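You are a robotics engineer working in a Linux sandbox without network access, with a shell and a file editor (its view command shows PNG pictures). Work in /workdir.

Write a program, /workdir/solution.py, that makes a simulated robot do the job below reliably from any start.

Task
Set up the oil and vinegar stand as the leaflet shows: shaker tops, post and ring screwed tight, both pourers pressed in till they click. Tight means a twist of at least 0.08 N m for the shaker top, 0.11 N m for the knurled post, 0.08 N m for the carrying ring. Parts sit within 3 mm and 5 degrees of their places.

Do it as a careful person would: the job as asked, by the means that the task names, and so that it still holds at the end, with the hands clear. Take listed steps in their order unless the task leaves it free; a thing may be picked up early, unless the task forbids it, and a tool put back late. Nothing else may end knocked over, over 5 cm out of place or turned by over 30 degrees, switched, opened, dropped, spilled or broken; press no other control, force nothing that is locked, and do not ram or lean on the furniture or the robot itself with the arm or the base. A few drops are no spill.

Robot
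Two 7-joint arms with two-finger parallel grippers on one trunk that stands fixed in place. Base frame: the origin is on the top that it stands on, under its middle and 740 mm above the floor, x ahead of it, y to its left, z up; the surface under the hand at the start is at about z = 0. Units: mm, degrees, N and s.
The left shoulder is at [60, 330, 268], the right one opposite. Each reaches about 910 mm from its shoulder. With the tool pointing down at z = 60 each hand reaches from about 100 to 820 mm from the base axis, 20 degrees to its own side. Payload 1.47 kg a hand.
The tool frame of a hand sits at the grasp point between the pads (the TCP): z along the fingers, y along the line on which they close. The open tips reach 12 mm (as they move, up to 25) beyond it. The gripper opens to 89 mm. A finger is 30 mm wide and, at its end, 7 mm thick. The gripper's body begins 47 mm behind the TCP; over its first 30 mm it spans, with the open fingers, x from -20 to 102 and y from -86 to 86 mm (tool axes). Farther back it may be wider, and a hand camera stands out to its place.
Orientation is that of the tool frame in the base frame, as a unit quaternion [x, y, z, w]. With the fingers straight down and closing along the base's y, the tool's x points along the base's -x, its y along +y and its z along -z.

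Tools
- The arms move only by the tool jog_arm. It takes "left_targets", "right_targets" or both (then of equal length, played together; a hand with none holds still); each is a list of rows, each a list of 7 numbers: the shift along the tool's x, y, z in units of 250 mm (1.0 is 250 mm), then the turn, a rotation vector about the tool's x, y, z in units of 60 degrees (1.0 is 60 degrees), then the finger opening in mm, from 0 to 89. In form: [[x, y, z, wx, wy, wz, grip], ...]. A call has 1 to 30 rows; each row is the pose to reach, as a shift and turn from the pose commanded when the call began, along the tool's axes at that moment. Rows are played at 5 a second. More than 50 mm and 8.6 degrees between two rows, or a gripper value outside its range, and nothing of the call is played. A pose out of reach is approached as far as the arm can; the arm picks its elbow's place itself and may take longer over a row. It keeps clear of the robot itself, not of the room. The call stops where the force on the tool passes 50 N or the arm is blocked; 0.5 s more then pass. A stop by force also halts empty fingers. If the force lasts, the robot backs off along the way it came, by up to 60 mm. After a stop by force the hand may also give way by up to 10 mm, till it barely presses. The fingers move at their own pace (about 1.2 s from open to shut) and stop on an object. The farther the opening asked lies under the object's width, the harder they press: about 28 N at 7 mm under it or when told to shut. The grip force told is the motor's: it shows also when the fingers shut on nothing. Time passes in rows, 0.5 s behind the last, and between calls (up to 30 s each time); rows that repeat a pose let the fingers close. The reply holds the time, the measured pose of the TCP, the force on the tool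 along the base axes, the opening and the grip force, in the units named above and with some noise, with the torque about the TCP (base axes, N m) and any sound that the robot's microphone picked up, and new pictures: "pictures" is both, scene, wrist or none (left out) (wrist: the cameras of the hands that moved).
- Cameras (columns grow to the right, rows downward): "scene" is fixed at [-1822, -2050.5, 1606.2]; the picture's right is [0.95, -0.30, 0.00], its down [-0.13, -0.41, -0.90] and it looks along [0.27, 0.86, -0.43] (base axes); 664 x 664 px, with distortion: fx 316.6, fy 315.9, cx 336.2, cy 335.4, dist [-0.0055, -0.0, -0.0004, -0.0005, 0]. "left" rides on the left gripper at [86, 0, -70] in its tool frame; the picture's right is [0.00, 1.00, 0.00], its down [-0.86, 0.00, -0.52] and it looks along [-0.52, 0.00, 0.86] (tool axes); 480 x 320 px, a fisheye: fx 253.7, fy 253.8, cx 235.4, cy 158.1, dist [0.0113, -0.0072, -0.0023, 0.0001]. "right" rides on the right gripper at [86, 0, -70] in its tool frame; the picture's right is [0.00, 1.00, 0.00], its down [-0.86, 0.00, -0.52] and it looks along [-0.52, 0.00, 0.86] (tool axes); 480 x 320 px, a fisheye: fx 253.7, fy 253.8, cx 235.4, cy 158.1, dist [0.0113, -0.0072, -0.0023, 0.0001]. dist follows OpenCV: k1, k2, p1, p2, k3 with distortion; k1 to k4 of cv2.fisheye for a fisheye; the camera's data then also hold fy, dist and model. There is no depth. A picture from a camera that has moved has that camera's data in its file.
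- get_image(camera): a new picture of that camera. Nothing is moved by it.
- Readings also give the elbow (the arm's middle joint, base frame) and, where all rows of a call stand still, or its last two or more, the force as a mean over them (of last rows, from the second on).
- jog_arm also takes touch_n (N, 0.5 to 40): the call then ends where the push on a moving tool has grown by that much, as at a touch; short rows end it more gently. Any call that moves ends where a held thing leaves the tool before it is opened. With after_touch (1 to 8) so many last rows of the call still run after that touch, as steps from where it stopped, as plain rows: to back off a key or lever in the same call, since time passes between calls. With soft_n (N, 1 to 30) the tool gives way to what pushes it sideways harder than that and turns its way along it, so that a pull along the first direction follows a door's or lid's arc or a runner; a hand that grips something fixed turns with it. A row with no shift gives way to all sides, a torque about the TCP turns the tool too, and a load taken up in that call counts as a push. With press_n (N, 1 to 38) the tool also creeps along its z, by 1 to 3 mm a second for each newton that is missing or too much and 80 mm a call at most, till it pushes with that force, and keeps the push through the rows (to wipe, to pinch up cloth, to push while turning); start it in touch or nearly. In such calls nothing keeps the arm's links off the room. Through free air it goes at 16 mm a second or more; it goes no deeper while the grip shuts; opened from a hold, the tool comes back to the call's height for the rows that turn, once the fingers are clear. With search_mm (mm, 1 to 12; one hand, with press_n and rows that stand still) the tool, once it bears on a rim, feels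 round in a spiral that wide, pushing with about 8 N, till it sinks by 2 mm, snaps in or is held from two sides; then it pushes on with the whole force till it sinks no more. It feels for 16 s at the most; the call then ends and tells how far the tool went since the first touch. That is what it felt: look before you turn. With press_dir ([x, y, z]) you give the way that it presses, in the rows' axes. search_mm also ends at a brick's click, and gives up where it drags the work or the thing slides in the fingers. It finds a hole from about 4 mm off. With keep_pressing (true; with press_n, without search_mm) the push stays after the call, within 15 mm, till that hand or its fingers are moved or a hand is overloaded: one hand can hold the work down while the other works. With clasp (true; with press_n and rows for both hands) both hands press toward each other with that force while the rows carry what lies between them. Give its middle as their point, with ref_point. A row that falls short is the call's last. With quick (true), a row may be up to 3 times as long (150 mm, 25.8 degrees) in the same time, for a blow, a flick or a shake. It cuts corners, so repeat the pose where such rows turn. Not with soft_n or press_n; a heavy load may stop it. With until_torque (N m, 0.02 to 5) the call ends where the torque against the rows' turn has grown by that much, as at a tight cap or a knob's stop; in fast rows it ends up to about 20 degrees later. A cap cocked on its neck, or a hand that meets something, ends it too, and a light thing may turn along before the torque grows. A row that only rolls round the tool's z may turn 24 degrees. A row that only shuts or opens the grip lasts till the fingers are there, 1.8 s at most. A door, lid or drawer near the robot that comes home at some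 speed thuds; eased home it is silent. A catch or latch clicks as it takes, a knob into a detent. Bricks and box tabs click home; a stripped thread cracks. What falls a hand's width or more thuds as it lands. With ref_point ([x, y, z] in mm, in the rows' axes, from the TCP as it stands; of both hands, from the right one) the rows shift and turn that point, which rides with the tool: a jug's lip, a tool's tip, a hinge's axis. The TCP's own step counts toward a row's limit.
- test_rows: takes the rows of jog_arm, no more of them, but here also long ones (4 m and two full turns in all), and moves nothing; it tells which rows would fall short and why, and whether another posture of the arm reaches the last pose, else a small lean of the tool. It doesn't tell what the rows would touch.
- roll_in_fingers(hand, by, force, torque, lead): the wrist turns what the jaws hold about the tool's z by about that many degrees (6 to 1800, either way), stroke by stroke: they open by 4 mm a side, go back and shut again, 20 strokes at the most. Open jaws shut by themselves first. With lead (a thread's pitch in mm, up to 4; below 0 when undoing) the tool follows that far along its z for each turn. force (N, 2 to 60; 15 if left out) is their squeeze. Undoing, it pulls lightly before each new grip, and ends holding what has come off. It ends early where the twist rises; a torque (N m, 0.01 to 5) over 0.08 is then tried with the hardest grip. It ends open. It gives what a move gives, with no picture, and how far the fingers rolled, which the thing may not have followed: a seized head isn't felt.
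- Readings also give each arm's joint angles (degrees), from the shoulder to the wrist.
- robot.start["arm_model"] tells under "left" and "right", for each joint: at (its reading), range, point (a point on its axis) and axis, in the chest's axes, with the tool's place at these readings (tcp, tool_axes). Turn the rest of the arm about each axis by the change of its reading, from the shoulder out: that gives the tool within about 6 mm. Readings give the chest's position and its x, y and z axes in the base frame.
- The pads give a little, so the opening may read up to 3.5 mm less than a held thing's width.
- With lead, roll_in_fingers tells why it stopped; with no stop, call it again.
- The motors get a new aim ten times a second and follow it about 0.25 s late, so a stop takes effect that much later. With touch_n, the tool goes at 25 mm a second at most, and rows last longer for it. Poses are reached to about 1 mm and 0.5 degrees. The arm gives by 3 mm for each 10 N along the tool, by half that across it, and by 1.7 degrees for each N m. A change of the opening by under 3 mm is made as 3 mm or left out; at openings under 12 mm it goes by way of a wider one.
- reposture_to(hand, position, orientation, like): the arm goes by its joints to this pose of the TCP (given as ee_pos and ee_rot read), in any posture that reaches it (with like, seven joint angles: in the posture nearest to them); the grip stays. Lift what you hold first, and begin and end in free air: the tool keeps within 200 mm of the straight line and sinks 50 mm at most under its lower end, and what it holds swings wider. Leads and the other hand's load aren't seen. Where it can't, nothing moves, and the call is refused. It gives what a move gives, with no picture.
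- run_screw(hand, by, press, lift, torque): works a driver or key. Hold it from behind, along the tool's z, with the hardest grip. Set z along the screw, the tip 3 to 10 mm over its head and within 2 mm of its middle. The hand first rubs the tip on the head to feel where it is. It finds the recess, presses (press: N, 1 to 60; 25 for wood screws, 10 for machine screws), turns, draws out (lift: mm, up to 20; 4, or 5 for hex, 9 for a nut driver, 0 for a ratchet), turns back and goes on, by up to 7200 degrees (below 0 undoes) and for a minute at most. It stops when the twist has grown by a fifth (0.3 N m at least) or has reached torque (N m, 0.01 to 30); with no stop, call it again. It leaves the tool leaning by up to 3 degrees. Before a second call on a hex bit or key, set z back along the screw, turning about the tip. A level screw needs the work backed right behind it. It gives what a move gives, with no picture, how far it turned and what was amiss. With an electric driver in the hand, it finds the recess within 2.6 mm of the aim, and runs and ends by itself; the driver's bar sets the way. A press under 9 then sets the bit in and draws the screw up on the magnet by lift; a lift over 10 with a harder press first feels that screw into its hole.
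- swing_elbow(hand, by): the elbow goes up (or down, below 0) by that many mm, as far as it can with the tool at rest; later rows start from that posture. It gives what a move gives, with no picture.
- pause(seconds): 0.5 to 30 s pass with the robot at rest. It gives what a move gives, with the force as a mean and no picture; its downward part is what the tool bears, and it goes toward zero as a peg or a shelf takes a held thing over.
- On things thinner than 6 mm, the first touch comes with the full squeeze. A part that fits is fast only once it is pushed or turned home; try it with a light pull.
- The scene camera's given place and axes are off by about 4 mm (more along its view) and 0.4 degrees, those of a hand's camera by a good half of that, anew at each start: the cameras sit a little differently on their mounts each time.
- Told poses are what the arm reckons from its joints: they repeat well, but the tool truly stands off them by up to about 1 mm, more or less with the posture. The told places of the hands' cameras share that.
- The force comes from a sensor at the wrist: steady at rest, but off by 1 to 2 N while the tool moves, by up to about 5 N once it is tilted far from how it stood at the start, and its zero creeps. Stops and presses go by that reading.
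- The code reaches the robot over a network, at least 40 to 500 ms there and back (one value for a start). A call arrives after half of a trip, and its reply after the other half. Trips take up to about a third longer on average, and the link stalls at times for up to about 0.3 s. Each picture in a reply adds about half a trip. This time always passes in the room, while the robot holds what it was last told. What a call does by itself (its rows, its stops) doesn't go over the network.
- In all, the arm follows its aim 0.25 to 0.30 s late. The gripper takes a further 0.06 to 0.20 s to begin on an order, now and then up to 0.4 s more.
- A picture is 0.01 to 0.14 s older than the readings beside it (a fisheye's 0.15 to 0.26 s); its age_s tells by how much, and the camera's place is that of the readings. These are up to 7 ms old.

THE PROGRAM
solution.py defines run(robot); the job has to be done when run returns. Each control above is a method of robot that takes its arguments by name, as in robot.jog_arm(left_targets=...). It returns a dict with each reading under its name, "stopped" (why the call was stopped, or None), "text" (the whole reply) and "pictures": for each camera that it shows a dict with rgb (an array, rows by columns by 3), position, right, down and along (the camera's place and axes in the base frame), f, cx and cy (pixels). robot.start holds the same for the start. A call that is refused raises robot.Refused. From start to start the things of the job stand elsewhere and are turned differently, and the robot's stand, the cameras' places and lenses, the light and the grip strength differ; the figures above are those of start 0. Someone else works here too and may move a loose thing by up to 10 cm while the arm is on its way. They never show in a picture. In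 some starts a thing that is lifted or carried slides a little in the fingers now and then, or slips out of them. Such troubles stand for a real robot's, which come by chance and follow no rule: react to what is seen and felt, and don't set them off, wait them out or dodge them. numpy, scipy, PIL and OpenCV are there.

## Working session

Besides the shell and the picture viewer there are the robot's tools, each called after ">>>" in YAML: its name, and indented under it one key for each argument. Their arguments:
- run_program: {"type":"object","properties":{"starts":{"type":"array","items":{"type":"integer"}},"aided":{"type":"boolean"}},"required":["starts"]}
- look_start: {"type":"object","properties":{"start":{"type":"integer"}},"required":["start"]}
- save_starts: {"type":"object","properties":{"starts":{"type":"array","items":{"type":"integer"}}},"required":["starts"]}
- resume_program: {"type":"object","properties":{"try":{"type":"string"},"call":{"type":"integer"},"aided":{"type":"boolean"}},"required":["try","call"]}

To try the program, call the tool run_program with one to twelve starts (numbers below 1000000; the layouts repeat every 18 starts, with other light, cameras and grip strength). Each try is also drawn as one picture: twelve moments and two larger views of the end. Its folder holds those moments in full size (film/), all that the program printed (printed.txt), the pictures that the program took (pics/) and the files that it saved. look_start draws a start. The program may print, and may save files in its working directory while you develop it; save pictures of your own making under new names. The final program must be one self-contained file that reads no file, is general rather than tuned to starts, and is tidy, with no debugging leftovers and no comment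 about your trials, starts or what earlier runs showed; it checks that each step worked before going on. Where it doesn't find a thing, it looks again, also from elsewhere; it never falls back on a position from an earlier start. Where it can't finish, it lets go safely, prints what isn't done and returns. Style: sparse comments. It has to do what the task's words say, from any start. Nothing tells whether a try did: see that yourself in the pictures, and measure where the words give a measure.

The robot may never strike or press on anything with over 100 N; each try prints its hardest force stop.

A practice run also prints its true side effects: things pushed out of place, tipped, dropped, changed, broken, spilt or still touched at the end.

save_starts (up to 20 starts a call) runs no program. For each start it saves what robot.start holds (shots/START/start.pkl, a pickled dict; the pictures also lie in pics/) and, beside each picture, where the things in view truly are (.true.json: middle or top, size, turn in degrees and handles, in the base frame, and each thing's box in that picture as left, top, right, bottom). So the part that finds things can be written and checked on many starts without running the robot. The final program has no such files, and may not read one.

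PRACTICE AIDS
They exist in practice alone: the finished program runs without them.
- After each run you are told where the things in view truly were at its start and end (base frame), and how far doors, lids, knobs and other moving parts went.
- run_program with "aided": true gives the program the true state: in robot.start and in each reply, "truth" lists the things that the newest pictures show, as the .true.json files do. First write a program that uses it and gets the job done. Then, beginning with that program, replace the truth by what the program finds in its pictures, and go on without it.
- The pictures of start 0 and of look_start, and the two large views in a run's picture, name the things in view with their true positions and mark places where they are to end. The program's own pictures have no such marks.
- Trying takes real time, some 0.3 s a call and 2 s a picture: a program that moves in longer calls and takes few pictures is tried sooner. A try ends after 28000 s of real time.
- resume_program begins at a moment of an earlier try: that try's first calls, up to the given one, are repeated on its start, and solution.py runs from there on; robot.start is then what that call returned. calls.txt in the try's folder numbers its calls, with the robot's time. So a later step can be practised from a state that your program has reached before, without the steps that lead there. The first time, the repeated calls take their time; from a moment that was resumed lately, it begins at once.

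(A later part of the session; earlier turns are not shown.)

```bash
cd /workdir && cat src/a_geom.py src/b_shapes.py src/c_arm.py
```

```text
"""Sets up the oil and vinegar stand: finds the parts with the hand cameras, then fits them in the leaflet's order."""
from collections import Counter, namedtuple
from copy import copy

import cv2
import numpy as np
from scipy.sparse.csgraph import dijkstra
from scipy.spatial.distance import cdist
from scipy.spatial.transform import Rotation

HANDS = ('left', 'right')
OPEN = 89.0
FRONT, WALL = -390, 490  # the table's edges, from the middle of the stand
UP = np.array([0, 0, 1.])
RNG = np.random.default_rng(0)


class Trouble(Exception):
    """A step did not go as planned."""


# ---------------------------------------------------------------- poses (4 x 4, mm and degrees)

def unit(v):
    return v / (np.linalg.norm(v, axis=-1, keepdims=True) + 1e-12)


def frame(position=(0, 0, 0), turn=(0, 0, 0)):
    position, turn = np.broadcast_arrays(np.asarray(position, float), np.asarray(turn, float))
    T = np.tile(np.eye(4), turn.shape[:-1] + (1, 1))
    T[..., :3, :3] = Rotation.from_rotvec(np.radians(turn).reshape(-1, 3)).as_matrix().reshape(turn.shape + (3,))
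    T[..., :3, 3] = position
    return T


def at(x=0, y=0, z=0):
    return frame(np.stack(np.broadcast_arrays(x, y, z), -1))


def rot_y(angle):
    return frame(turn=np.multiply.outer(angle, [0, 1, 0]))


def rot_z(angle):
    return frame(turn=np.multiply.outer(angle, [0, 0, 1]))


def turn_of(T):
    return Rotation.from_matrix(T[..., :3, :3]).as_rotvec(degrees=True)


def inv(T):
    return np.linalg.inv(T)


def apply(T, points):
    return points @ np.swapaxes(T[..., :3, :3], -1, -2) + T[..., None, :3, 3]


def length(v):
    return np.linalg.norm(v, axis=-1)


def angle_between(a, b):
    return np.degrees(np.arccos(np.clip(np.sum(unit(a) * unit(b), -1), -1, 1)))


def pointing_down(yaw, pitch=0):
    """A positive pitch raises the camera's side of the hand."""
    return rot_z(yaw) @ rot_y(180 + np.asarray(pitch))


def between(A, B, step, angle):
    """Poses on the straight way from A to B, without A."""
    D = inv(A) @ B
    shift, turn = D[:3, 3], turn_of(D)
    n = int(max(length(shift) / step, length(turn) / angle)) + 1
    share = np.arange(1, n + 1)[:, None] / n
    return A @ frame(share * shift, share * turn)


# ---------------------------------------------------------------- shapes

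WHITE, BLACK, GREEN, RED, BRASS, WOOD, TABLE, FINGER, HOLE, UNSEEN, INNER = range(11)
# How a material stands out at its outline: the change of red, green and blue. The first four take any contrast.
OUTLINED = (FINGER,)
TINTS = np.zeros((11, 3))
TINTS[[BRASS, WOOD, FINGER, HOLE]] = [.7, .7, -1.4], [1.4, -.7, -.7], [-.6, -.6, -.6], [-.6, -.6, -.6]


def slab(x0, x1, y0, y1, z0, z1, kind=WHITE):
    """A solid is an upright box or cone: middle x, y, z, half sizes, lower and upper radius, material."""
    return [(x0 + x1) / 2, (y0 + y1) / 2, (z0 + z1) / 2, abs(x1 - x0) / 2, abs(y1 - y0) / 2, (z1 - z0) / 2, 0, 0, kind]


def square(half, z0, z1, kind=WHITE, x=0, y=0):
    return slab(x - half, x + half, y - half, y + half, z0, z1, kind)


def drum(r, z0, z1, kind=WHITE, x=0, y=0):
    return [x, y, (z0 + z1) / 2, 0, 0, (z1 - z0) / 2, r, r, kind]


def cones(outline, kind=WHITE):
    return [[0, 0, (z0 + z1) / 2, 0, 0, (z1 - z0) / 2, r0, r1, kind] for (r0, z0), (r1, z1) in zip(outline, outline[1:])]


def distance_to(solids, points):
    d = points[:, None] - solids[:, :3]
    radius = solids[:, 6] + (solids[:, 7] - solids[:, 6]) * np.clip(.5 + .5 * d[..., 2] / solids[:, 5], 0, 1)
    dx, dy, dz = np.moveaxis(np.abs(d) - solids[:, 3:6], -1, 0)
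    across = np.hypot(np.maximum(dx, 0), np.maximum(dy, 0)) + np.minimum(np.maximum(dx, dy), 0) - radius
    return (np.hypot(np.maximum(across, 0), np.maximum(dz, 0)) + np.minimum(np.maximum(across, dz), 0)).min(-1)


def along_line(a, b, spacing):
    n = max(1, int(length(b - a) / spacing))
    return a + (np.arange(n)[:, None] + .5) / n * (b - a)


def round_about(radius, spacing):
    a = np.linspace(0, 2 * np.pi, max(8, int(2 * np.pi * radius / spacing)), endpoint=False)
    return np.c_[np.cos(a), np.sin(a), 0 * a]


def on_solids(solids, turns, heights):
    """Points on the walls of the solids, at so many turns round them and at heights from -1 to 1."""
    ring = np.c_[np.cos(2 * np.pi * turns), np.sin(2 * np.pi * turns), 0 * turns]
    radius = solids[..., 6] + (heights + 1) / 2 * (solids[..., 7] - solids[..., 6])
    box = ring / np.abs(ring).max(1, keepdims=True) + heights[:, None] * UP
    return solids[..., :3] + ring * radius[..., None] + box * solids[..., 3:6]


def solid_edges(solid, eye, spacing):
    """Rows of point, direction, outward direction and material along the edges of a solid that face the eye.
    A solid that hardly tapers has a rim at its wider end, a true cone has none."""
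    middle, (a, b, c, r0, r1), kind = solid[:3], solid[3:8], int(solid[8])
    creases, lines = [], []
    if a:
        corners = middle + np.array([[a, b, 0], [-a, b, 0], [-a, -b, 0], [a, -b, 0]])
        for p, q in zip(corners, np.roll(corners, 1, 0)):
            face = unit(np.cross(UP, q - p))
            creases += [(along_line(p, q, spacing) + c * end, face, end) for end in (UP, -UP)]
            creases.append((along_line(p - c * UP, p + c * UP, spacing), face, unit(p - q)))
    else:
        if abs(r1 - r0) < .2:
            ring = round_about(r0, spacing)
            creases += [(middle + r * ring + c * end, ring, end) for r, end in ((r1, UP), (r0, -UP)) if r == max(r0, r1)]
        e = eye - middle
        cosine = ((r0 + r1) / 2 + e[2] * (r1 - r0) / (2 * c)) / (np.hypot(*e[:2]) + 1e-9)
        for sign in (1, -1) if abs(cosine) < .98 else ():
            heading = np.arctan2(e[1], e[0]) + sign * np.arccos(cosine)
            side = np.array([np.cos(heading), np.sin(heading), 0])
            p, q = middle - c * UP + r0 * side, middle + c * UP + r1 * side
            lines.append((along_line(p, q, spacing), unit(q - p), side))
    for points, one, two in creases:
        points, one, two = np.broadcast_arrays(points, one, two)
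        facing = [np.sum((eye - points) * face, 1) > 0 for face in (one, two)]
        keep = facing[0] ^ facing[1] if kind in OUTLINED else facing[0] | facing[1]
        lines.append((points[keep], np.cross(one, two)[keep], one[keep] if kind == HOLE else (one + two)[keep]))
    return [np.hstack(np.broadcast_arrays(*line, kind))[:, :10] for line in lines]


class Thing:
    """A rigid thing made of solids, and perhaps a hoop (radius, wire radius, height) in its x-z plane.
    It may ride on a host. Its pose is None while it is not found. It counts as found in one of its rests
    when a share of its edges as great as its sharpness shows in the pictures."""
    host = hoop = last_seen = None
    rests, hunches = [at()], []
    sharpness, sheen, handled, front = .6, np.inf, False, FRONT

    def __init__(self, name, solids, pose=None):
        self.name, self.solids, self.local, hoop = name, np.array(solids, float), pose, self.hoop
        self.hull = self.solids
        if hoop:
            outer = hoop[0] + hoop[1]
            self.hull = np.vstack([self.solids, slab(-outer, outer, -hoop[1], hoop[1], hoop[2] - outer, hoop[2] + outer, BRASS)])
        half = self.hull[:, 3:6] + self.hull[:, 6:8].max(1, keepdims=True) * [1, 1, 0]
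        self.low, self.high = (self.hull[:, :3] - half).min(0), (self.hull[:, :3] + half).max(0)
        self.shell = on_solids(self.hull[:, None], np.tile(np.arange(16) / 16, 3), np.repeat([-1, 0, 1], 16))
        self.skin, self.skin_kinds = self.spread_skin(length(half) * np.where(self.hull[:, 8] <= TABLE, 1, 1e-6))

    def spread_skin(self, shares, n=64):
        """Points spread evenly just under the surface, and their materials."""
        i = np.arange(n)
        solids = self.hull[np.searchsorted(np.cumsum(shares) / shares.sum(), (i + .5) / n)]
        solids[:, 3:8] = np.maximum(.96 * solids[:, 3:8] - 1, solids[:, 3:8] / 2)
        points = on_solids(solids, i * .618, np.clip(4 * (i * .414 % 1) - 2, -1, 1))
        if self.hoop:
            on_hoop = solids[:, 3] > 0
            points[on_hoop] = self.hoop[0] * round_about(on_hoop.sum(), 6.28)[:, [0, 2, 1]] + [0, 0, self.hoop[2]]
        return points, solids[:, 8].astype(int)

    def posed_skin(self, poses):
        """The skin's points, and which show their material: a shiny thing mirrors the table but for its top."""
        points = apply(poses, self.skin)
        return points, points[..., 2] > points[..., 2].max(-1, keepdims=True) - self.sheen

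    @property
    def pose(self):
        if self.host is None:
            return self.local
        return None if self.host.pose is None else self.host.pose @ self.local

    @pose.setter
    def pose(self, pose):
        self.local = pose if self.host is None else inv(self.host.pose) @ pose

    def place_on(self, base):
        """The pose on a thing that carries this one, directly or not; None if it does not."""
        if self is base:
            return at()
        below = self.host.place_on(base) if isinstance(self.host, Thing) else None
        return None if below is None else below @ self.local

    def ride_on(self, host):
        pose, self.host = self.pose, host
        self.pose = pose

    @property
    def middle(self):
        return apply(self.pose, (self.low + self.high)[None] / 2)[0]

    def distance(self, points, far=100, solids=None):
        local = apply(inv(self.pose), points.reshape(-1, 3))
        near = ((local > self.low - far) & (local < self.high + far)).all(1)
        d = np.full(len(local), 1e3)
        d[near] = distance_to(self.hull if solids is None else solids, local[near])
        return d.reshape(points.shape[:-1])

    def hides(self, points, eye):
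        middle, size = self.middle, length(self.high - self.low) / 2
        way = unit(eye - points)
        nearest = np.sum((middle - points) * way, 1)
        passing = length(points + nearest[:, None] * way - middle) < size
        steps = np.maximum(nearest[passing, None] - size, 0) + np.linspace(1, 2 * size, int(min(size, 70)))
        steps = np.minimum(steps, length(eye - points[passing])[:, None])
        hidden = np.zeros(len(points), bool)
        samples = points[passing, None] + steps[..., None] * way[passing, None]
        hidden[passing] = (self.distance(samples, 0, self.solids) < -.3).any(1)
        return hidden

    def edges(self, eye, spacing):
        out = [line for solid in self.solids if solid[8] not in (TABLE, UNSEEN) for line in solid_edges(solid, eye, spacing)]
        if self.hoop:
            ring = round_about(self.hoop[0], spacing)[:, [0, 2, 1]]
            core, tangent = ring * self.hoop[0] + [0, 0, self.hoop[2]], np.cross(ring, [0, 1, 0])
            for side in np.multiply.outer([1, -1], unit(np.cross(tangent, eye - core))):
                out.append(np.hstack(np.broadcast_arrays(core + self.hoop[1] * side, tangent, side, BRASS))[:, :10])
        return np.vstack(out)

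    def balls(self):
        out = []
        for x, y, z, a, b, c, r0, r1, _ in self.hull:
            r = max(a, b, r0, r1)
            if c > 2:
                out += [[x, y, z + dz, r] for dz in np.linspace(-1, 1, int(c / r) + 1) * max(c - r, 0)]
        return np.array(out)


class Ground:
    """The table with things on it, as a map of heights."""

    def __init__(self, things):
        self.heights = np.zeros((2000, 2000), np.float32)
        for points in sorted((p for thing in things for p in apply(thing.pose, thing.shell)), key=lambda p: p[:, 2].max()):
            cv2.fillConvexPoly(self.heights, cv2.convexHull(np.int32(points[:, :2] + 1000)), points[:, 2].max())

    def depth(self, points):
        """How far the points lie under the surface."""
        x, y = np.moveaxis(np.int32(points[..., :2] + 1000).clip(0, 1999), -1, 0)
        return self.heights[y, x] - points[..., 2]

    def settle(self, thing, poses):
        return at(z=self.depth(apply(poses, thing.skin)).max(-1) + 1) @ poses


def tip_reach(opening):
    """How far the finger tips lie beyond the TCP."""
    return np.sqrt(55 ** 2 - (opening / 2 - 9) ** 2) - 30


FINGER_ENDS = [slab(-15.35, 14.15, side * 44.9 + .4, side * 52.5 + .4, -6.4, 11.6, FINGER) for side in (1, -1)]


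def hand_solids(opening):
    tip, y = tip_reach(opening), opening / 2
    return [slab(-22, 22, -50, 50, -120, -58)] + [solid for side in (1, -1) for solid in (
        slab(-16.5, 16.5, side * (y - .5), side * (y + 12), tip - 50, tip + 1),
        slab(-20, 20, side * (y + 1), side * (y + 44), tip - 110, tip - 42))]


def hand_balls(opening):
    tip, y = tip_reach(opening), opening / 2
    finger = [[x, y + 3.5, tip - 3.5, 3.5] for x in (-12, 0, 12)]
    finger += [[x, y + 6.5, tip - dz, 7] for x in (-9, 9) for dz in (18, 32, 46)]
    finger += [[0, y + 12, tip - 58, 15], [0, y + 31, tip - 73, 16], [0, 30, -68, 24], [0, 22, -110, 32]]
    body = [[0, 0, -68, 24], [-38, 0, -101, 24], [88, 0, -80, 24], [58, 0, -110, 18], [0, 0, -155, 48],
            [0, 0, -205, 42], [0, 0, -250, 45]]
    return np.vstack([finger, np.multiply(finger, [1, -1, 1, 1]), body])


# ---------------------------------------------------------------- arms

FOLDED = np.array([0, -45, 0, 125, 0, 100, 0.])


class Arm:
    """One arm's kinematics, with the third joint kept still (at zero the elbow is up), and its jog commands."""

    def __init__(self, robot, side, readings):
        self.robot, self.side, self.readings = robot, side, readings
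        model = readings['arm_model'][side]
        chest = at(*readings['chest position'])
        chest[:3, :3] = np.transpose(readings['chest axes'])
        self.zero = np.array(model['at'])
        self.limits = np.array(model['range']) + [4, -4]
        self.limits[5, 0] = 12
        self.points = apply(chest, np.array(model['point']))
        self.axes = unit(np.array(model['axis']) @ chest[:3, :3].T)
        self.cross = np.cross(np.eye(3), self.axes[:, None])
        tool = at(*model['tcp'])
        tool[:3, :3] = np.transpose(model['tool_axes'])
        self.tool = chest @ tool
        self.base = self.points[0] * [1, 1, 0]
        self.outward = np.sign(self.forward(FOLDED[None])[2][0, 3, 1] * self.base[1])
        self.aim, self.grip = self.pose, min(self.width, OPEN)
        self.load = self.hold = self.held_width = self.grasp = None
        self.heard = ''
        self.parked, self.failed = FOLDED, np.zeros((0, 7))

    def read(self, name):
        return np.array(self.readings[f'{self.side}_{name}'], float)

    @property
    def pose(self):
        return frame(self.read('ee_pos'), Rotation.from_quat(self.read('ee_rot')).as_rotvec(degrees=True))

    @property
    def joints(self):
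        return self.read('joint angles')

    @property
    def width(self):
        return float(self.read('width'))

    def forward(self, q):
        """Tool poses, joint points and joint axes for rows of joint angles."""
        a = np.radians(q - self.zero)[:, :, None, None]
        turns = np.eye(3) + np.sin(a) * self.cross + (1 - np.cos(a)) * (self.cross @ self.cross)
        T = np.tile(np.eye(4), (len(q), 1, 1))
        points, axes = np.empty((2, len(q), 7, 3))
        R, t = T[:, :3, :3], T[:, :3, 3]
        for i in range(7):
            points[:, i], axes[:, i] = R @ self.points[i] + t, R @ self.axes[i]
            R[:] = R @ turns[:, i]
            t[:] = points[:, i] - R @ self.points[i]
        return T @ self.tool, points, axes

    def facing(self, points):
        d = points - self.base
        return np.degrees(np.arctan2(d[..., 1], d[..., 0])) * np.sign(self.axes[0, 2])

    def solve(self, poses, seed=None):
        """Joint angles for the poses, and which of the poses are within reach."""
        poses = poses.reshape(-1, 4, 4)
        q = np.zeros((len(poses), 7)) + ([0, 0, 0, 105, 0, 75, 0] if seed is None else seed)
        if seed is None:
            q[:, 0] = self.facing(poses[:, :3, 3] - 250 * poses[:, :3, 2])
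            T, _, axes = self.forward(q)
            D = inv(T) @ poses
            roll = np.degrees(np.arctan2(D[:, 1, 0] - D[:, 0, 1], D[:, 0, 0] + D[:, 1, 1]))
            q[:, 6] = roll * np.sign(np.sum(axes[:, 6] * T[:, :3, 2], 1))
        left = np.arange(len(q))
        for _ in range(25):
            if not len(left):
                break
            T, points, axes = self.forward(q[left])
            miss = np.hstack([(poses[left, :3, 3] - T[:, :3, 3]) / 300, np.radians(turn_of(poses[left] @ inv(T)))])
            J = np.concatenate([np.cross(axes, T[:, None, :3, 3] - points) / 300, axes], 2)
            J[:, 2] = 0
            step = (J @ np.linalg.solve(J.transpose(0, 2, 1) @ J + 2e-3 * np.eye(6), miss[..., None]))[..., 0]
            q[left] += np.degrees(step / np.maximum(1, 2 * np.abs(step).max(1, keepdims=True)))
            left = left[np.abs(miss).max(1) > 5e-4]
        q = (q + 180) % 360 - 180
        ok = self.allows(q)
        ok[left] = False
        return q, ok

    def allows(self, q):
        return ((q > self.limits[:, 0]) & (q < self.limits[:, 1])).all(-1) & (q[..., 3] > 24)

    def shuns(self, q):
        """Whether the postures are close to one that the arm failed to take."""
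        return (np.abs(q[:, None] - self.failed)[..., :6].max(-1) < 8).any(1)

    def links(self, q):
        """Tool poses, and balls round the upper arm and the forearm; the last two are housings that stand out sideways."""
        T, points, axes = self.forward(q)
        shoulder, elbow, wrist = points[:, 1], points[:, 3], points[:, 5]
        bend = wrist + axes[:, 4] * np.sum((elbow - wrist) * axes[:, 4], 1, keepdims=True)
        centres = [wrist + (bend - wrist) * k for k in (0, .2, .4, .6, .8, 1)]
        centres += [elbow, points[:, 2], (points[:, 2] + shoulder) / 2, (wrist + T[:, :3, 3] - 247 * T[:, :3, 2]) / 2]
        centres += [elbow + 62 * self.outward * axes[:, 3], bend + 35 * self.outward * axes[:, 3]]
        return T, np.stack(centres, 1), np.array([55, 48, 48, 50, 50, 50, 62, 62, 68, 52, 48, 48.])

    def balls(self, q, opening, load=None):
        T, centres, radii = self.links(q)
        hand = hand_balls(opening) if load is None else np.vstack([hand_balls(opening), load])
        return np.hstack([centres, apply(T, hand[:, :3])]), np.r_[radii, hand[:, 3]]

    def load_balls(self):
        if self.load is None:
            return None
        balls = self.load.balls()
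        return np.c_[apply(self.load.local, balls[:, :3]), balls[:, 3]]

    def spill_angle(self, q):
        if self.load is None or not self.load.spills:
            return np.zeros(len(q))
        return angle_between((self.forward(q)[0] @ self.load.local)[:, :3, 2], UP)

    def levelled(self, q):
        """Postures near to these in which an open vessel in the hand stands upright."""
        if not self.spill_angle(q).any():
            return q
        poses = self.forward(q)[0]
        axis = (poses @ self.load.local)[:, :3, 2]
        righting = frame(turn=unit(np.cross(axis, UP)) * angle_between(axis, UP)[:, None])
        poses[:, :3, :3] = (righting @ poses)[:, :3, :3]
        q, ok = self.solve(poses, q)
        return q[ok]

    def call(self, tool, **options):
        try:
            reply = getattr(self.robot, tool)(**options)
        except self.robot.Refused as refusal:
            raise Trouble(f'{tool} was refused: {refusal}')
        self.readings.update(reply)
        self.heard += str(reply.get('heard', ''))
        return reply

    def lost_load(self):
        return self.load is not None and self.width < self.held_width - 4

    def jog(self, poses, hold=0, **options):
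        """Plays the poses as rows. Returns the reply; only a stop that the options ask for is no trouble."""
        D = inv(self.aim) @ poses
        rows = np.c_[D[:, :3, 3] / 250, turn_of(D) / 60, np.full(len(D), self.grip)].tolist()
        reply = self.call('jog_arm', pictures='none', **{f'{self.side}_targets': rows + rows[-1:] * hold}, **options)
        short = any('out of reach' in key for key in reply)
        self.aim = self.pose if reply['stopped'] or short or 'press_n' in options else poses[-1]
        if self.load is None and 'left the tool' in (reply['stopped'] or ''):
            return self.straight(poses[-1], step=10, **options)
        if reply['stopped'] and not ('asked' in reply['stopped'] or 'press_n' in options) or short:
            raise Trouble(reply['stopped'] or 'out of reach')
        return reply

    def follow(self, poses, hold=0, **options):
        for start in range(0, len(poses), 26):
            reply = self.jog(poses[start:start + 26], hold if start + 26 >= len(poses) else 0, **options)
            if reply['stopped']:
                break
        return reply

    def straight(self, pose, step=25, hold=0, **options):
        return self.follow(between(self.aim, pose, step, 5), hold, **options)

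        self.grip = float(np.clip(opening, 0, OPEN))
        return self.jog(self.aim[None])

    def repose(self, q):
        pose = self.forward(q[None])[0][0]
        self.failed = np.vstack([self.failed, q])
        reply = self.call('reposture_to', hand=self.side, position=pose[:3, 3].tolist(), like=q.tolist(),
                          orientation=Rotation.from_matrix(pose[:3, :3]).as_quat().tolist())
        self.failed = self.failed[:-1]
        self.aim = self.pose if reply['stopped'] else pose
        if reply['stopped'] or self.lost_load():
            raise Trouble(reply['stopped'] or f'the {self.load.name} slipped out')
```

```bash
cd /workdir && cat src/f_cell.py src/g_find.py
```

```text
# ---------------------------------------------------------------- getting about

HOVER, RISE, APART = 60, 25, 128
Plan = namedtuple('Plan', 'cost arm pose joints opening hold')


class Cell:
    """The arms, what stands round them, and the ways between."""

    def __init__(self, robot):
        self.readings = dict(robot.start)
        self.arms = [Arm(robot, side, self.readings) for side in HANDS]
        feet = [drum(r, 0, z, WHITE, *arm.base[:2]) for arm in self.arms for r, z in ((67, 18), (52, 215))]
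        self.trunk = Thing('trunk', MAST + feet, at())
        self.things = []
        self.floor = self.doubt = 0
        self.table = None
        self.walls = np.array([[0, 1, 0, 480], [0, -1, 0, 480], [-.707, .707, 0, 580], [-.707, -.707, 0, 580]])

    def found(self):
        return [thing for thing in self.things if thing.pose is not None]

    def on_table(self, points, margin=0, front=FRONT):
        if self.table is None:
            return length(points - [300, 0, 0]) < 400 - margin
        x, y, _ = np.moveaxis(apply(inv(self.table), points), -1, 0)
        return np.min([640 - np.abs(x), y - front, WALL - y, points[..., 0] + 130], 0) > margin

    def assembly(self, base):
        """The base and all that rides on it as one thing, and the found things that are no part of that."""
        places = {thing: place for thing in self.things if (place := thing.place_on(base)) is not None}
        whole = base
        if len(places) > 1:
            whole = Thing(base.name, np.vstack([t.solids + np.r_[p[:3, 3], [0] * 6] for t, p in places.items()]), base.pose)
        return whole, [thing for thing in self.found() if thing not in places]

    def ground(self, without):
        return Ground([self.trunk, *(thing for thing in self.assembly(without)[1] if not isinstance(thing.host, Arm))])

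    def other(self, arm):
        return self.arms[arm is self.arms[0]]

    def gaps(self, arm, q, opening, load=None, other=None):
        """The free space round the arm, and round what it holds, for each row of joint angles."""
        centres, radii = arm.balls(q, opening, load)
        d = np.minimum((centres @ self.walls[:, :3].T + self.walls[:, 3]).min(-1), centres[..., 2] - self.floor)
        d += 8 * ((radii < 4) & (d > 4))
        for thing in [self.trunk, *self.found()]:
            if thing is not arm.load:
                d = np.minimum(d, thing.distance(centres))
        theirs = self.other(arm).links((self.other(arm).joints if other is None else other)[None])
        axis = np.vstack([theirs[1][0, :-2], self.other(arm).points[1], apply(theirs[0], UP * [[0], [-90], [-170]])[0]])
        d = np.minimum(d, cdist(centres.reshape(-1, 3), axis).min(1).reshape(d.shape) - APART)
        return (d - radii * np.where(radii > 15, 1.12, 1)).min(1)

    def set_table(self, plinth):
        """Takes the table to lie in line with the stand, with the wall behind, and finds each arm a rest out of the way."""
        self.table, inward = plinth, -plinth[:3, 1]
        self.walls = np.r_[inward, WALL - inward @ plinth[:3, 3]][None]
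        q = np.array([[q1, *fold] for q1 in range(-90, 31, 10) for fold in (FOLDED[1:], (-14, 0, 88, 0, 106, 0))], float)
        for arm in self.arms:
            merit = np.minimum(length(arm.forward(q)[0][:, :2, 3] - plinth[:2, 3]), 520) - np.abs(q[:, 0]) + 2 * q[:, 1]
            arm.parked = q[np.argmax(merit + 20 * np.minimum(self.gaps(arm, q, OPEN, other=FOLDED), 35))]

    def route(self, arm, goal):
        """Joint waypoints to the goal, from a roadmap whose edges are checked only when a shortest way uses them."""
        ends, load = np.array([arm.joints, goal]), arm.load_balls()
        poses = arm.forward(ends)[0]
        tight = self.gaps(arm, ends, arm.width, load) - 1
        shifts = [at(z=z) @ poses @ at(z=-back) for z, back in ((40, 0), (90, 0), (150, 0), (240, 0), (0, 70), (90, 70))]
        near, ok = arm.solve(np.array(shifts), np.tile(ends, (len(shifts), 1)))
        near = near[ok]

        def clear(q):
            away = np.abs(q[:, None] - ends).max(-1)
            ok = self.gaps(arm, q, arm.width, load) >= np.minimum((tight + margin / 35 * away).min(1), margin)
            return ok & (arm.spill_angle(q) < arm.spill_angle(ends).max() + 20)

        def free(a, b):
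            q = np.linspace(a, b, int(np.abs(b - a).max() / 1.5) + 2)
            between_ends = np.abs(q[:, None] - ends).max(-1).min(1) > 15
            return not arm.shuns(q[between_ends]).any() and clear(q[1::7]).all() and clear(q).all()

        for spread, margin in ((12, 22), (30, 22), (20, 14), (50, 14), (20, 7), (50, 7)):
            mixed = ends[0] + RNG.uniform(-.3, 1.3, (120, 1)).clip(0, 1) * (ends[1] - ends[0])
            mixed += spread * RNG.normal([0, -.5, 0, -.3, 0, 0, 0], [1, 1, 0, 1, 1, 1, 1], (120, 7))
            extra = np.vstack([near, arm.levelled(mixed[arm.allows(mixed)])])
            nodes = np.vstack([ends, extra[clear(extra) & ~arm.shuns(extra)]])
            hands = arm.forward(nodes)[0][:, :3, 3]
            cost = cdist(nodes, nodes, 'chebyshev') + cdist(hands, hands) / 5 + 20
            checked = set()
            for _ in range(400):
                total, after = dijkstra(cost, indices=1, return_predecessors=True)
                if np.isinf(total[0]):
                    break
                path = [0]
                while path[-1] != 1:
                    path.append(after[path[-1]])
                for i, j in zip(path, path[1:]):
                    if (i, j) not in checked and not free(nodes[i], nodes[j]):
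                        cost[i, j] = cost[j, i] = 0
                        break
                    checked.add((i, j))
                else:
                    return nodes[path]
        arm.failed = np.vstack([arm.failed, goal])
        raise Trouble(f'no free way for the {arm.side} arm')

    def travel(self, arm, goal):
        path = self.route(arm, goal)
        for a, b in zip(path, path[1:]):
            for parts in range(1, 9):
                q = np.linspace(a, b, 2 * parts + 1)
                hands = arm.forward(q)[0][:, :3, 3]
                if length(hands[1::2] - (hands[:-1:2] + hands[2::2]) / 2).max() < 35 and np.abs(q[2] - q[0]).max() < 150:
                    break
            for stop in q[2::2] if np.abs(b - a).max() > .5 else ():
                arm.repose(stop)

    def take_turn(self, arm, goal):
        """Brings the arm to the goal, once the other one is out of the way."""
        other = self.other(arm)
        if other.load is None and np.abs(other.joints - other.parked).max() > 5:
            self.travel(other, other.parked)
        self.travel(arm, goal)

    def rate(self, arm, poses, starts, opening):
        """Joint angles at the starts, and the cost of the straight ways from there to the poses."""
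        q, ok = arm.solve(poses)
        begin = q.copy()
        begin[ok], reached = arm.solve(starts[ok], q[ok])
        ok[ok] = reached & (np.abs(begin - q)[ok].max(1) < 40)
        cost = np.full(len(q), np.inf)
        if ok.any():
            gaps = [self.gaps(arm, (q + k * (begin - q))[ok], opening, other=self.other(arm).parked) for k in (0, .3, .6, 1)]
            gap = np.minimum(np.min(gaps, 0), gaps[-1] - 4)
            slack = np.minimum(q[ok] - arm.limits[:, 0], arm.limits[:, 1] - q[ok]).min(1).clip(0, q[ok, 3] - 20)
            cost[ok] = np.where(gap > 1, 60 / np.maximum(gap, 1), np.inf) + 20 / (slack + 2)
        cost[arm.shuns(begin) | arm.shuns(q)] += 20
        return begin, cost + np.abs(begin - arm.joints).max(1) / 80 + self.doubt * RNG.random(len(q))

    def pick_options(self, arm, part, hold, ground):
        """For each pitch, the best way to take the part, with the finger tips kept off the ground."""
        slides = [0] if hold is part.holds[0] else [0, -10, 10]
        pitch, slide, roll = (a.reshape(-1, len(part.rolls)) for a in np.meshgrid(hold.pitches, slides, part.rolls))
        tip = tip_reach(hold.width)
        poses = part.pose @ hold.spot @ pointing_down(roll, pitch)
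        poses = poses @ at(x=slide + hold.shift * np.sin(np.radians(pitch)), z=hold.depth - tip)
        corners = np.array([[x, y * (hold.width / 2 + 7), tip] for x in (-15, 15) for y in (-1, 1)])
        back = (1.5 + ground.depth(apply(poses, corners)).max(-1)).clip(0) / np.maximum(-poses[..., 2, 2], .1)
        poses, ok = poses @ at(z=-back), (back < hold.depth - 2.2) & (poses[..., 2, 2] < .1)
        best = {}
        for spare, extra in ((26, 0), (11, 4)):
            q, cost = np.zeros(ok.shape + (7,)), np.full(ok.shape, np.inf)
            q[ok], cost[ok] = self.rate(arm, poses[ok], poses[ok] @ at(z=-HOVER), hold.width + spare)
            cost += extra + np.abs(slide) / 3 + angle_between(poses[..., :3, 2], -UP) / 8
            for i, j in enumerate(cost.argmin(1)):
                if cost[i, j] < (best[i].cost if i in best else np.inf):
                    best[i] = Plan(cost[i, j], arm, poses[i, j], q[i, j], hold.width + spare, hold)
        return list(best.values())

    def plan_place(self, arm, part, seats, held, hold):
        """The best of the seats for a part that the tool holds at the pose held, in the part's frame."""
        poses, opening = seats @ held, hold.width + 10
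        q, cost = self.rate(arm, poses, at(z=part.overlap + RISE) @ poses, opening)
        ok = np.isfinite(cost)
        cost[ok] += self.rate(arm, poses[ok], poses[ok] @ at(z=-HOVER), opening)[1]
        cost += isinstance(part, Ring) * 8 * (np.abs(seats[:, :3, 0] @ seats[0, :3, 0]) < .99)
        i = cost.argmin()
        return Plan(cost[i] / 2, arm, poses[i], q[i], opening, hold)

    def plan_pick(self, part, seats, holds):
        """The cheapest grasp that also serves to put the part on one of the seats."""
        ground = self.ground(part)
        plans = [pick._replace(cost=pick.cost + self.plan_place(arm, part, seats, inv(part.pose) @ pick.pose, hold).cost)
                 for arm in self.arms for hold in holds for pick in self.pick_options(arm, part, hold, ground)]
        return min((plan for plan in plans if plan.cost < 70), key=lambda plan: plan.cost, default=None)

    def free_spots(self, part, near):
        """Poses of the part at rest on the table, well away from all else, the nearest first."""
        spots = RNG.uniform([150, -450, 0], [650, 450, 0], (600, 3))
        others = [thing for thing in [self.trunk, *self.found()] if thing is not part]
        room = np.min([thing.distance(spots + [0, 0, 15], 200) for thing in others], 0)
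        spots = spots[(room > 45 + part.high[2] / 2) & self.on_table(spots, 130) & (apply(inv(self.table), spots)[:, 1] < 190)]
        for spot in spots[np.argsort(length(spots - near) + 200 * RNG.random(len(spots)))][:30]:
            rests = part.rests[:1] if part.spills else part.rests[isinstance(part, Post):]
            rest = rot_z(RNG.uniform(0, 360)) @ rests[RNG.integers(len(rests))]
            yield at(*spot - apply(rest, [[0, 0, part.high[2] / 2]])[0] * [1, 1, 0]) @ rest

    def resting_places(self, part):
        return np.vstack([spot @ rot_z(part.spins) for spot in self.free_spots(part, part.middle)])

    def plan_detour(self, part, seats):
        """A grasp and a place on the table from which the part is easier to fit."""
        start, fallback = part.pose, None
        for spot in self.free_spots(part, part.middle):
            stops = spot @ rot_z(part.rolls - part.rolls[0])
            plan = self.plan_pick(part, stops, part.holds)
            if plan:
                part.pose = spot
                onward = self.plan_pick(part, seats, part.holds[:1])
                part.pose = start
                if onward and onward.cost < 35:
                    return plan, stops
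                if not fallback or spot[2, 2] > fallback[1][0, 2, 2]:
                    fallback = plan, stops
        return fallback or (None, None)

    def plan_strokes(self, grip, opening):
        """The arm with the widest free range of rolls about a grip from above; these rolls, and their joints."""
        plans = []
        for arm in self.arms:
            rolls = np.arange(0, 360, 6.)
            poses = grip @ rot_z(rolls)
            q, cost = self.rate(arm, poses, poses @ at(z=-HOVER), opening)
            free = np.isfinite(cost) & (cost <= max(25, cost.min() + 8))
            joined = free & np.roll(free, 1) & (np.abs(q - np.roll(q, 1, 0)).max(1) < 20)
            for first in np.nonzero(free & ~joined)[0]:
                n = np.argmin(np.roll(joined, -first - 1)) + 1
                busy = np.abs(arm.joints - arm.parked).max() > 5
                plans.append((n * (2 if busy else 1), arm, rolls[first] + 6 * np.arange(n), np.roll(q, -first, 0)[:n]))
        if not plans:
            raise Trouble('no room to turn the hand')
        return max(plans, key=lambda plan: plan[0])[1:]


# ---------------------------------------------------------------- finding things

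# Lightness, yellowness and redness of each material, counted from the table's, and how much they vary.
TONES = np.float32([[1 / 3, 1 / 3, 1 / 3], [.5, .5, -1], [.65, -1.35, .7]])
MATERIALS = [([40, 27, 0], [45, 9, 5]), ([-145, 11, 3], [38, 11, 6]), ([-90, 67, -44], [42, 28, 20]),
             ([-115, 46, 41], [42, 20, 20]), ([-20, 108, -36], [55, 30, 14]), ([-10, 83, -3], [45, 20, 8])]
COMPASS = round_about(12, 2 * np.pi)[:, :2]


def density(tones, mean, spread):
    spread = np.float32(spread)
    return np.prod((1 + ((tones - np.float32(mean)) / spread) ** 2 / 6) ** -3.5 / spread, -1)


class Evidence:
    """For each pixel of a view and each material: 0.5 if it shows there, -0.5 if not, 0 if known things leave it open."""

    def __init__(self, view, things):
        self.view, self.rays, self.doubtful, self.searched = view, np.float32(view.rays()), [], set()
        self.maps = np.zeros(self.rays.shape[:2] + (TABLE + 1,), np.float32)
        ground = view.eye - self.rays * view.eye[2] / np.minimum(self.rays[..., 2:], -.01)
        blocked = view.covered(view.blockers, 3) | ~view.inside(view.pixels(), 1)
        table = (length(ground - [330, 0, 0]) < 420) & (ground[..., 0] > 30) & ~blocked & ~view.covered(things)
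        if table.sum() < 1500:
            return
        tones = view.image @ TONES.T
        light, yellow, _ = np.median(tones[table], 0)
        tones -= np.median(tones[table & (tones[..., 1] <= yellow) & (tones[..., 0] > light - 60)], 0)
        weight = np.exp(-length(tones / np.float32([50, 9, 7])) ** 2)
        sums = cv2.GaussianBlur(np.dstack([tones * weight[..., None], weight]), (0, 0), 12)
        local = tones - np.minimum(sums[..., :3] / (sums[..., 3:] + .02), np.float32([70, 9, 9]))
        bare, shaded, scuffed = (density(local, [0, 0, 0], [10, 4, 3]), density(local, [-35, 0, 0], [25, 5, 4]),
                                 density(local, [5, 25, 0], [10, 18, 4]))
        odds = np.dstack([density(tones, *material) for material in MATERIALS] + [4 * bare + shaded + .15 * scuffed])
        self.maps[~blocked] = (odds / (odds.sum(-1, keepdims=True) + 1e-8) - .5)[~blocked]
        self.doubtful = [thing for thing in things if self.bare_share(thing) > .35]
        for thing in things:
            self.explain(thing)

    def bare_share(self, thing):
        """How much of the thing lies where the picture shows the table."""
        points, matt = thing.posed_skin(thing.pose)
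        return np.mean(self.lookup(self.view.project(points[matt & (thing.skin_kinds != TABLE)]), TABLE) > .2)

    def explain(self, thing):
        """A known thing may hide anything. Other materials than its own count only before the plinth and the block."""
        for kind in np.unique(thing.hull[:, 8]).astype(int):
            unexplained = np.arange(TABLE + 1) != kind
            unexplained[[WOOD, TABLE]] &= kind != BRASS, False
            pixels = self.view.covered([thing], 2, kind)
            self.maps[pixels] = self.maps[pixels].clip(0) * unexplained * (not isinstance(thing, (Leaflet, Part)))

    def lookup(self, uv, kinds):
        u, v = np.moveaxis(np.rint(uv).astype(int), -1, 0)
        return self.maps[v.clip(0, self.maps.shape[0] - 1), u.clip(0, self.maps.shape[1] - 1), kinds]

    def likeness(self, thing, poses):
        """From 0 to 1: whether the thing's materials show where the poses put them, with table round about."""
        points, matt = thing.posed_skin(poses)
        shown = self.lookup(self.view.project(points), thing.skin_kinds)
        groups = thing.skin_kinds[:, None] == np.unique(thing.skin_kinds)
        shares = (matt * (shown + .5) * (shown != 0)) @ groups / (matt * np.where(shown == 0, .3, 1) @ groups)
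        uv = self.view.project(apply(poses, thing.shell[:, np.r_[0:16:2, 32:48:2]].reshape(-1, 3)))
        margin = 3 + 400 / length(poses[:, None, None, :3, 3] - self.view.eye)
        around = np.take_along_axis(uv, (uv @ COMPASS.T).argmax(1)[..., None], 1) + margin * COMPASS
        return shares.prod(1) ** (1 / shares.shape[1]) * np.sqrt(.5 + self.lookup(around, TABLE).mean(1))

    def guesses(self, thing, rests, n):
        """Poses at rest that put some point of the thing on a pixel of its material."""
        beside = cv2.GaussianBlur(self.maps[..., TABLE] + .5, (0, 0), 5) ** 2 * (self.rays[..., 2] < -.3)
        points = RNG.integers(len(thing.skin), size=n)
        pixels = np.zeros(n, int)
        for kind in np.unique(thing.skin_kinds):
            weight = np.cumsum(self.maps[..., kind].clip(0) * beside, dtype=float)
            these = thing.skin_kinds[points] == kind
            pixels[these] = np.searchsorted(weight, RNG.random(these.sum()) * weight[-1])
        poses = rot_z(RNG.uniform(0, 360, n)) @ rests[RNG.integers(len(rests), size=n)]
        rays, offsets = self.rays.reshape(-1, 3)[pixels], apply(poses, thing.skin[points, None])[:, 0]
        poses[:, :3, 3] += self.view.eye + rays * (offsets[:, 2:] - self.view.eye[2]) / rays[:, 2:] - offsets
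        return poses[thing.skin_kinds[points] != TABLE]


def candidates(thing, source, evidence, rest, possible, ground=None):
    """Distinct poses of the thing that suit the source picture, each moved to where it suits all the evidence best.
    With a ground they may lean and lie on what stands there."""
    middle, size, rests = (thing.low + thing.high) / 2, length(thing.high - thing.low), rest[None]
    if ground:
        rests = frame(turn=RNG.normal(0, 15, (300, 3))) @ rest
        rests = at(z=RNG.uniform(0, 22, 300) - apply(rests, thing.skin)[..., 2].min(1)) @ rests
    poses = source.guesses(thing, rests, 16000)
    poses = ground.settle(thing, poses) if ground else poses
    poses = poses[possible(apply(poses, thing.skin[::4]))][:3000]
    scores = source.likeness(thing, poses)
    if not (scores > .1).any():
        return []
    for share, keep, tries in ((1, 40, 25), (.6, 20, 40), (.3, 8, 60), (.15, 4, 80), (.08, 4, 80)):
        poses = poses[np.argsort(-scores)[:300]]
        places = apply(poses, middle[None])
        crowded = np.tril(cdist(places[:, 0], places[:, 0]) < size / 3, -1).sum(1)
        order = np.argsort(crowded // (keep // 5 + 1), kind='stable')[:keep]
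        poses, places, keep = poses[order], places[order], len(order)
        shifts, turns = RNG.normal(size=(2, keep, tries, 3)) * share
        shifts *= (size / 12 + 3) * (1 - UP)
        turns *= 1500 / (size + 20) * (1 if ground else UP)
        turns[..., 2] += 90 * RNG.integers(4, size=(keep, tries)) * (RNG.random((keep, tries)) < .2)
        shifts[:, 0] = turns[:, 0] = 0
        trials = frame(places + shifts, turns * UP) @ frame(turn=turns * (1 - UP)) @ frame(-places) @ poses[:, None]
        trials = ground.settle(thing, trials) if ground else trials
        totals = sum(each.likeness(thing, trials.reshape(-1, 4, 4)) for each in evidence).reshape(keep, tries)
        totals *= possible(apply(trials, thing.skin[::4]))
        poses, scores = trials[np.arange(keep), totals.argmax(1)], totals.max(1)
    return poses[np.argsort(-scores)]
```

```bash
cd /workdir && cat dev/aid.py dev/log.sh dev/slide.py dev/load.py
```

```text
# ======== dev aid
import pickle, time, traceback
np.set_printoptions(precision=1, suppress=True, linewidth=250)
import builtins
LOG = open('log.txt', 'w')
def print(*a, **k):
    builtins.print(*a, file=LOG, flush=True)
    if not str(a[0]).startswith((' ', 'VIEW', 'screwed')): builtins.print(NV[0], *[str(x)[-700:] for x in a])
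FITS = []; TRUTH = []; NV = [0]; T0 = time.process_time()
_call = Arm.call
def call(self, tool, **o):
    try: r = _call(self, tool, **o)
    except Trouble: print('  REFUSED', tool, np.round(self.joints), np.round(o.get('like', [])), np.round(o.get('position', []))); raise
    extra = {k: v for k, v in r.items() if not k.startswith(('left_', 'right_', 'chest', 'stopped', 'left joints', 'right joints')) and k not in ('text', 'pictures', 'truth', 'clock')}
    if tool != 'pause':
        rows = o.get(self.side + '_targets', [])
        print(f"  {r['clock']:.0f} {self.side[0]} {tool[:3]}{len(rows) or ''}", {k: v for k, v in o.items() if k in ('touch_n', 'until_torque', 'search_mm')} or '', self.pose[:3, 3], 'q', np.round(self.joints).astype(int), 'w', self.width, 'F', self.read('wrist_force'), 'Tz %.2f' % self.read('wrist_torque')[2], (r['stopped'] or '').replace('stopped in ', '')[:75], extra or '')
    return r
Arm.call = call
_take = Sight.take_in
def take_in(self, arm, p):
    v = _take(self, arm, p); v.truth = list(TRUTH); v.n = NV[0]
    import sys
    if sys._getframe(1).f_code.co_name != 'look': return v
    NV[0] += 1; v.n = NV[0]; why = sys._getframe(2).f_code.co_name; why = sys._getframe(3).f_code.co_name if why == 'look_round' else why
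    print('VIEW', v.n, why, arm.side, 'cpu %.0f' % (time.process_time() - T0))
    pickle.dump(dict(picture={**p, 'rgb': cv2.imencode('.png', p['rgb'])[1]}, pose=v.pose, tcp=arm.pose, side=arm.side, why=why, truth=v.truth, width=arm.width,
                     blockers=[(b.name, b.solids, b.pose) for b in v.blockers], things=[(t.name, t.pose, getattr(t.host, 'name', getattr(t.host, 'side', None))) for t in self.cell.things]), open(f'v{v.n:03d}.pkl', 'wb'))
    return v
Sight.take_in = take_in
def vs_truth(thing, truth):
    ts = [t for t in truth if thing.name in t['name']]
    if not ts: return ''
    t = min(ts, key=lambda t: length(t['centre'] - thing.middle)); return f"truth {t['centre']} {t['yaw']} {t['tilt']} err {thing.middle - t['centre'] if thing.name != 'leaflet' else (thing.pose - true_pose(t))[:3, 3]}"
_verify = Sight.verify
def verify(self, *a):
    QUIET[0] = True; r = _verify(self, *a); QUIET[0] = False; return r
Sight.verify = verify
_adopt = Sight.adopt
def adopt(self, thing, options):
    r = _adopt(self, thing, options)
    if r:
        msg = vs_truth(thing, [t for e in self.evidence[::-1] for t in e.view.truth]); u = np.round(sorted(o[0] for o in options)[::-1][:4], 2).tolist()
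        print('refound' if thing.handled else '  found', thing.name, len(self.evidence), u, thing.middle, np.round(angle_between(thing.pose[:3, 2], UP)), msg)
        ts = [length(t['centre'] - thing.middle) for e in self.evidence for t in e.view.truth if thing.name in t['name']]
        if ts and min(ts) > (40 if thing.name == 'leaflet' else 8) and thing.name != 'plinth': print('BAD FIND', thing.name, u, thing.middle, msg)
    return r
Sight.adopt = adopt
_lower = Job.lower
def lower(self, arm, seat, entry):
    h = _lower(self, arm, seat, entry); print('  dab', arm.load.name, 'h %.1f' % h, 'fit %.1f' % (arm.load.pose - seat)[2, 3]); DAB[0] += 1; return h
Job.lower = lower
DAB = [0]
_dab = Job.dab_in
def dab_in(self, arm, *a):
    DAB[0] = 0
    try: _dab(self, arm, *a)
    finally:
        if DAB[0] > 1: print('dabs', arm.load.name, DAB[0])
Job.dab_in = dab_in
_lose = Sight.lose
def lose(self, thing):
    import sys
    print('lose', thing.name, 'in', sys._getframe(1).f_code.co_name, thing.middle, vs_truth(thing, TRUTH)); return _lose(self, thing)
Sight.lose = lose
_screw = Job.screw
def screw(self, part):
    try: _screw(self, part)
    finally: print('screwed', part.name, part.turned)
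Job.screw = screw
_fit = fit
def fit(thing, views, sigma, pivot=None, others=()):
    if thing.name != 'fingers' and not QUIET[0]:
        FITS.append(dict(view=views[-1].n, name=thing.name, solids=thing.solids, before=thing.pose, sigma=sigma, pivot=pivot, others=[(o.name, o.pose) for o in others], held=isinstance(thing.host, Arm))); pickle.dump(FITS, open('fits.pkl', 'wb'))
    before = thing.pose; u = _fit(thing, views, sigma, pivot, others); d = thing.pose @ inv(before)
    if thing.name == 'fingers': print('    cal', round(u, 2), thing.pose[:3, 3]); return u
    if not QUIET[0]:
        msg = vs_truth(thing, views[-1].truth)
        print('    fit', thing.name, round(u, 2), 'moved', thing.pose[:3, 3] - before[:3, 3], turn_of(d), msg)
    return u
QUIET = [False]
_run = run
def run(robot):
    _get = robot.get_image
    def get_image(**k):
        r = _get(**k); TRUTH[:] = r.get('truth') or []; return r
    robot.get_image = get_image
    try: _run(robot)
    except Exception: print(traceback.format_exc())
    print('cpu', time.process_time() - T0)
def true_pose(t):
    c, name = np.array(t['centre'], float), t['name']
    if 'leaflet' in name: return at(c[0], c[1], 0) @ rot_z(t['yaw']) @ Leaflet.rests[0]
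    if t['tilt'] < 3 or not any(k in name for k in ('ring', 'pourer', 'bottle', 'shaker', 'post')):
        return at(c[0], c[1], t['foot_top_z'][0]) @ rot_z(t['yaw'])
    if 'ring' in name: return at(*c) @ rot_z(t['yaw'] - 90) @ rot_y(t['tilt']) @ rot_z(90) @ at(z=-28.3)
    return at(*c) @ rot_z(t['yaw'] + 180) @ rot_y(t['tilt']) @ at(z=-t['size'][2] / 2)
#!/bin/bash
# short form of a try's log: log.sh RUN [from-pattern] [lines]
f=$(ls -d /workdir/runs/$1)/log.txt
sed -e 's/ q \[[^]]*\]//' -e 's/ ([a-z]* hand)//' -e 's/the force on the tool changed.*/TOUCH/' -e 's/the torque grew.*/TORQUE/' -e 's/it sank and bears again, or is held from two sides; the */SANK /' -e 's/  */ /g' $f | awk -v p="$2" 'p=="" || index($0,p){on=1} on' | head -${3:-80} | cut -c1-190
exec(open('/workdir/dev/evalfit.py').read().split("if __name__")[0])
def base(th, v, piv, oth, sigma, starts, wide, bar=.68, gain=.04):
    p0 = th.pose; best = fit(th, [v], sigma, piv, oth); pose = th.pose; first = best + gain
    if best > bar: return best
    for m in starts:
        th.pose = m @ p0; u = fit(th, [v], wide, m @ piv, oth)
        if u > max(best, first): best, pose = u, th.pose
    th.pose = pose; return best
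def sg(piv): return [1.6 - abs(piv[2, 2]), .3, 2, .3, 3, .5]
def grid(piv, xs, zs):
    side = np.cross(piv[:3, 1], UP); return [at(*(x * side - z * UP)) for x in xs for z in zs]
M = dict(old=lambda th, v, piv, oth: base(th, v, piv, oth, sg(piv), [at()], np.multiply(sg(piv), 3), .62, .1),
         w1=lambda th, v, piv, oth: base(th, v, piv, oth, sg(piv), grid(piv, [0], [5]), [6, .3, 6, .3, 6, .5]),
         g6=lambda th, v, piv, oth: base(th, v, piv, oth, sg(piv), grid(piv, [-8, 0, 8], [3, 11]), [3, .3, 3, .3, 5, .5]),
         g6w=lambda th, v, piv, oth: base(th, v, piv, oth, sg(piv), grid(piv, [-8, 0, 8], [3, 11]), [5, .3, 5, .3, 6, .5], .72))
if os.environ.get('PATCH'): exec(open(os.environ['PATCH']).read())
rng = np.random.default_rng(0); S = collections.defaultdict(list)
for d, f, v, th, oth, t in all_cases(sys.argv[1:]):
    if not f['held'] or not any(k in th.name for k in os.environ.get('ONLY', '').split(',')): continue
    piv = f['pivot']; p0 = th.pose; real = length(th.middle - t['centre']) > 4
    if real:
        for k, m in M.items():
            th.pose = p0; u = m(th, v, piv, oth); print(d, f['view'], th.name, k, '%.2f %.1f' % (u, length(th.middle - t['centre'])))
        continue
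    fit(th, [v], sg(piv), piv, oth); true = th.pose
    for big in (0, 1, 1):
        D = at(z=big * rng.uniform(2, 14)) @ piv @ frame([big * rng.uniform(-10, 10) * abs(piv[2, 2]), 0, big * rng.uniform(-10, 10) * abs(piv[2, 0])], [0, big * rng.uniform(-7, 7), 0]) @ inv(piv)
        row = []
        for k, m in M.items():
            th.pose = D @ p0; u = m(th, v, at(*apply(D, piv[None, :3, 3])[0] - piv[:3, 3]) @ piv, oth); row.append([length((th.pose - true)[:2, 3]), u])
        S[th.name.split()[-1], big].append(row)
for k in sorted(S):
    a = np.array(S[k]); print(k, len(a), ' | '.join(f'{n} ok {np.mean(a[:, i, 0] < 1.5):.2f} <4 {np.mean(a[:, i, 0] < 4):.2f} ubad {a[a[:, i, 0] > 4, i, 1].max(initial=0):.2f}' for i, n in enumerate(M)))
import glob, pickle, json, time, sys, os
for _f in sorted(glob.glob('/workdir/src/*.py')): exec(compile(open(_f).read(), _f, 'exec'))
np.set_printoptions(precision=2, suppress=True, linewidth=200)
def overlay(view, things, others=(), s=4, crop=None, gamma=.7, pad=14, rot=True):
    im = (255 * (np.clip(np.exp(view.image / 130) - 30, 0, 255) / 255) ** gamma).astype(np.uint8)[..., ::-1]
    im = cv2.resize(im, None, fx=s, fy=s, interpolation=cv2.INTER_CUBIC); allp = []
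    for t in things:
        P = view.visible_edges(t, [o for o in others if o is not t])
        if not len(P): continue
        uv, n, c = view.across_edges(t.pose, P, 3); off, st = nearest_edge(c); allp.append(uv)
        for p, o, k in zip(uv, off, st):
            cv2.circle(im, tuple(np.rint((p + .5) * s - .5).astype(int).tolist()), 1, (0, 255, 0) if abs(o) < 1 and k > 7 else (0, 0, 255), -1)
    if crop and allp:
        uv = np.vstack(allp); c = (uv.min(0) + uv.max(0)) / 2; h = max((uv.max(0) - uv.min(0)) / 2) + pad
        M = np.array([[crop / (2 * h * s), 0, -(c[0] - h) * crop / (2 * h)], [0, crop / (2 * h * s), -(c[1] - h) * crop / (2 * h)]])
        im = cv2.warpAffine(im, M, (crop, crop))
    elif crop: im = cv2.resize(im, (crop, crop))
    return np.ascontiguousarray(im[::-1, ::-1]) if rot else im
def sheet(ims, cols, name='/tmp/m.png', labels=None):
    h = max(i.shape[0] for i in ims); w = max(i.shape[1] for i in ims)
    W = np.zeros((h * ((len(ims) + cols - 1) // cols), w * cols, 3), np.uint8)
    for k, i in enumerate(ims):
        W[k // cols * h:k // cols * h + i.shape[0], k % cols * w:k % cols * w + i.shape[1]] = i
        if labels: cv2.putText(W, labels[k], (k % cols * w + 3, k // cols * h + 14), 0, .45, (0, 255, 255), 1)
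    cv2.imwrite(name, W)
def load_view(f):
    d = pickle.load(open(f, 'rb')); p = dict(d['picture']); p['rgb'] = cv2.imdecode(p['rgb'], 1)
    if int(f.split('runs/')[-1][:3]) <= 32: d['pose'] = d['tcp'] @ at(-.55, .3, -.8) @ inv(d['tcp']) @ d['pose']
    v = View(p, d['pose'], [Thing(n, s, P) for n, s, P in d['blockers']]); v.d = d; v.truth = d['truth']; return v
def make(name):
    col = [c for k, c in (('pepper', BLACK), ('oil', GREEN), ('vinegar', RED), ('', WHITE)) if k in name][0]
    if 'ouzo' in name: return None
    for k, c in (('shaker top', Top), ('shaker', Shaker), ('bottle', Bottle), ('post', Post), ('ring', Ring), ('pourer', Pourer)):
        if k in name: return c(name, None, None, col)
    if 'leaflet' in name: return Leaflet(name, Leaflet.solids)
    for k, c in (('plinth', PLINTH), ('block', BLOCK)):
        if k in name: return Thing(name, c)
def believed(v):
    out = []
    for n, P, h in v.d['things']:
        if P is not None: t = make(n); t.pose = P; out.append(t)
    return out
def views(run, ns=None):
    fs = sorted(glob.glob(f'/workdir/runs/{run}/v???.pkl'))
    return [load_view(f) for f in fs if ns is None or int(f[-7:-4]) in ns]
COL = np.array([[255, 255, 255], [160, 0, 160], [0, 200, 0], [0, 0, 255], [0, 255, 255], [0, 120, 255], [110, 50, 0]])
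def paint(e, things=(), s=1):
    im = (2 * e.maps.clip(0) @ COL + 60 * (e.maps == 0).all(-1, keepdims=True)).clip(0, 255).astype(np.uint8); im = cv2.resize(im, None, fx=s, fy=s)
    for t in things:
        for p, k in zip(e.view.project(apply(t.pose, t.skin)), t.skin_kinds): cv2.circle(im, tuple(np.rint(p * s).clip(-9, 9999).astype(int).tolist()), 1, (255, 255, 0) if k == TABLE else (255, 0, 255), -1)
    return im
```

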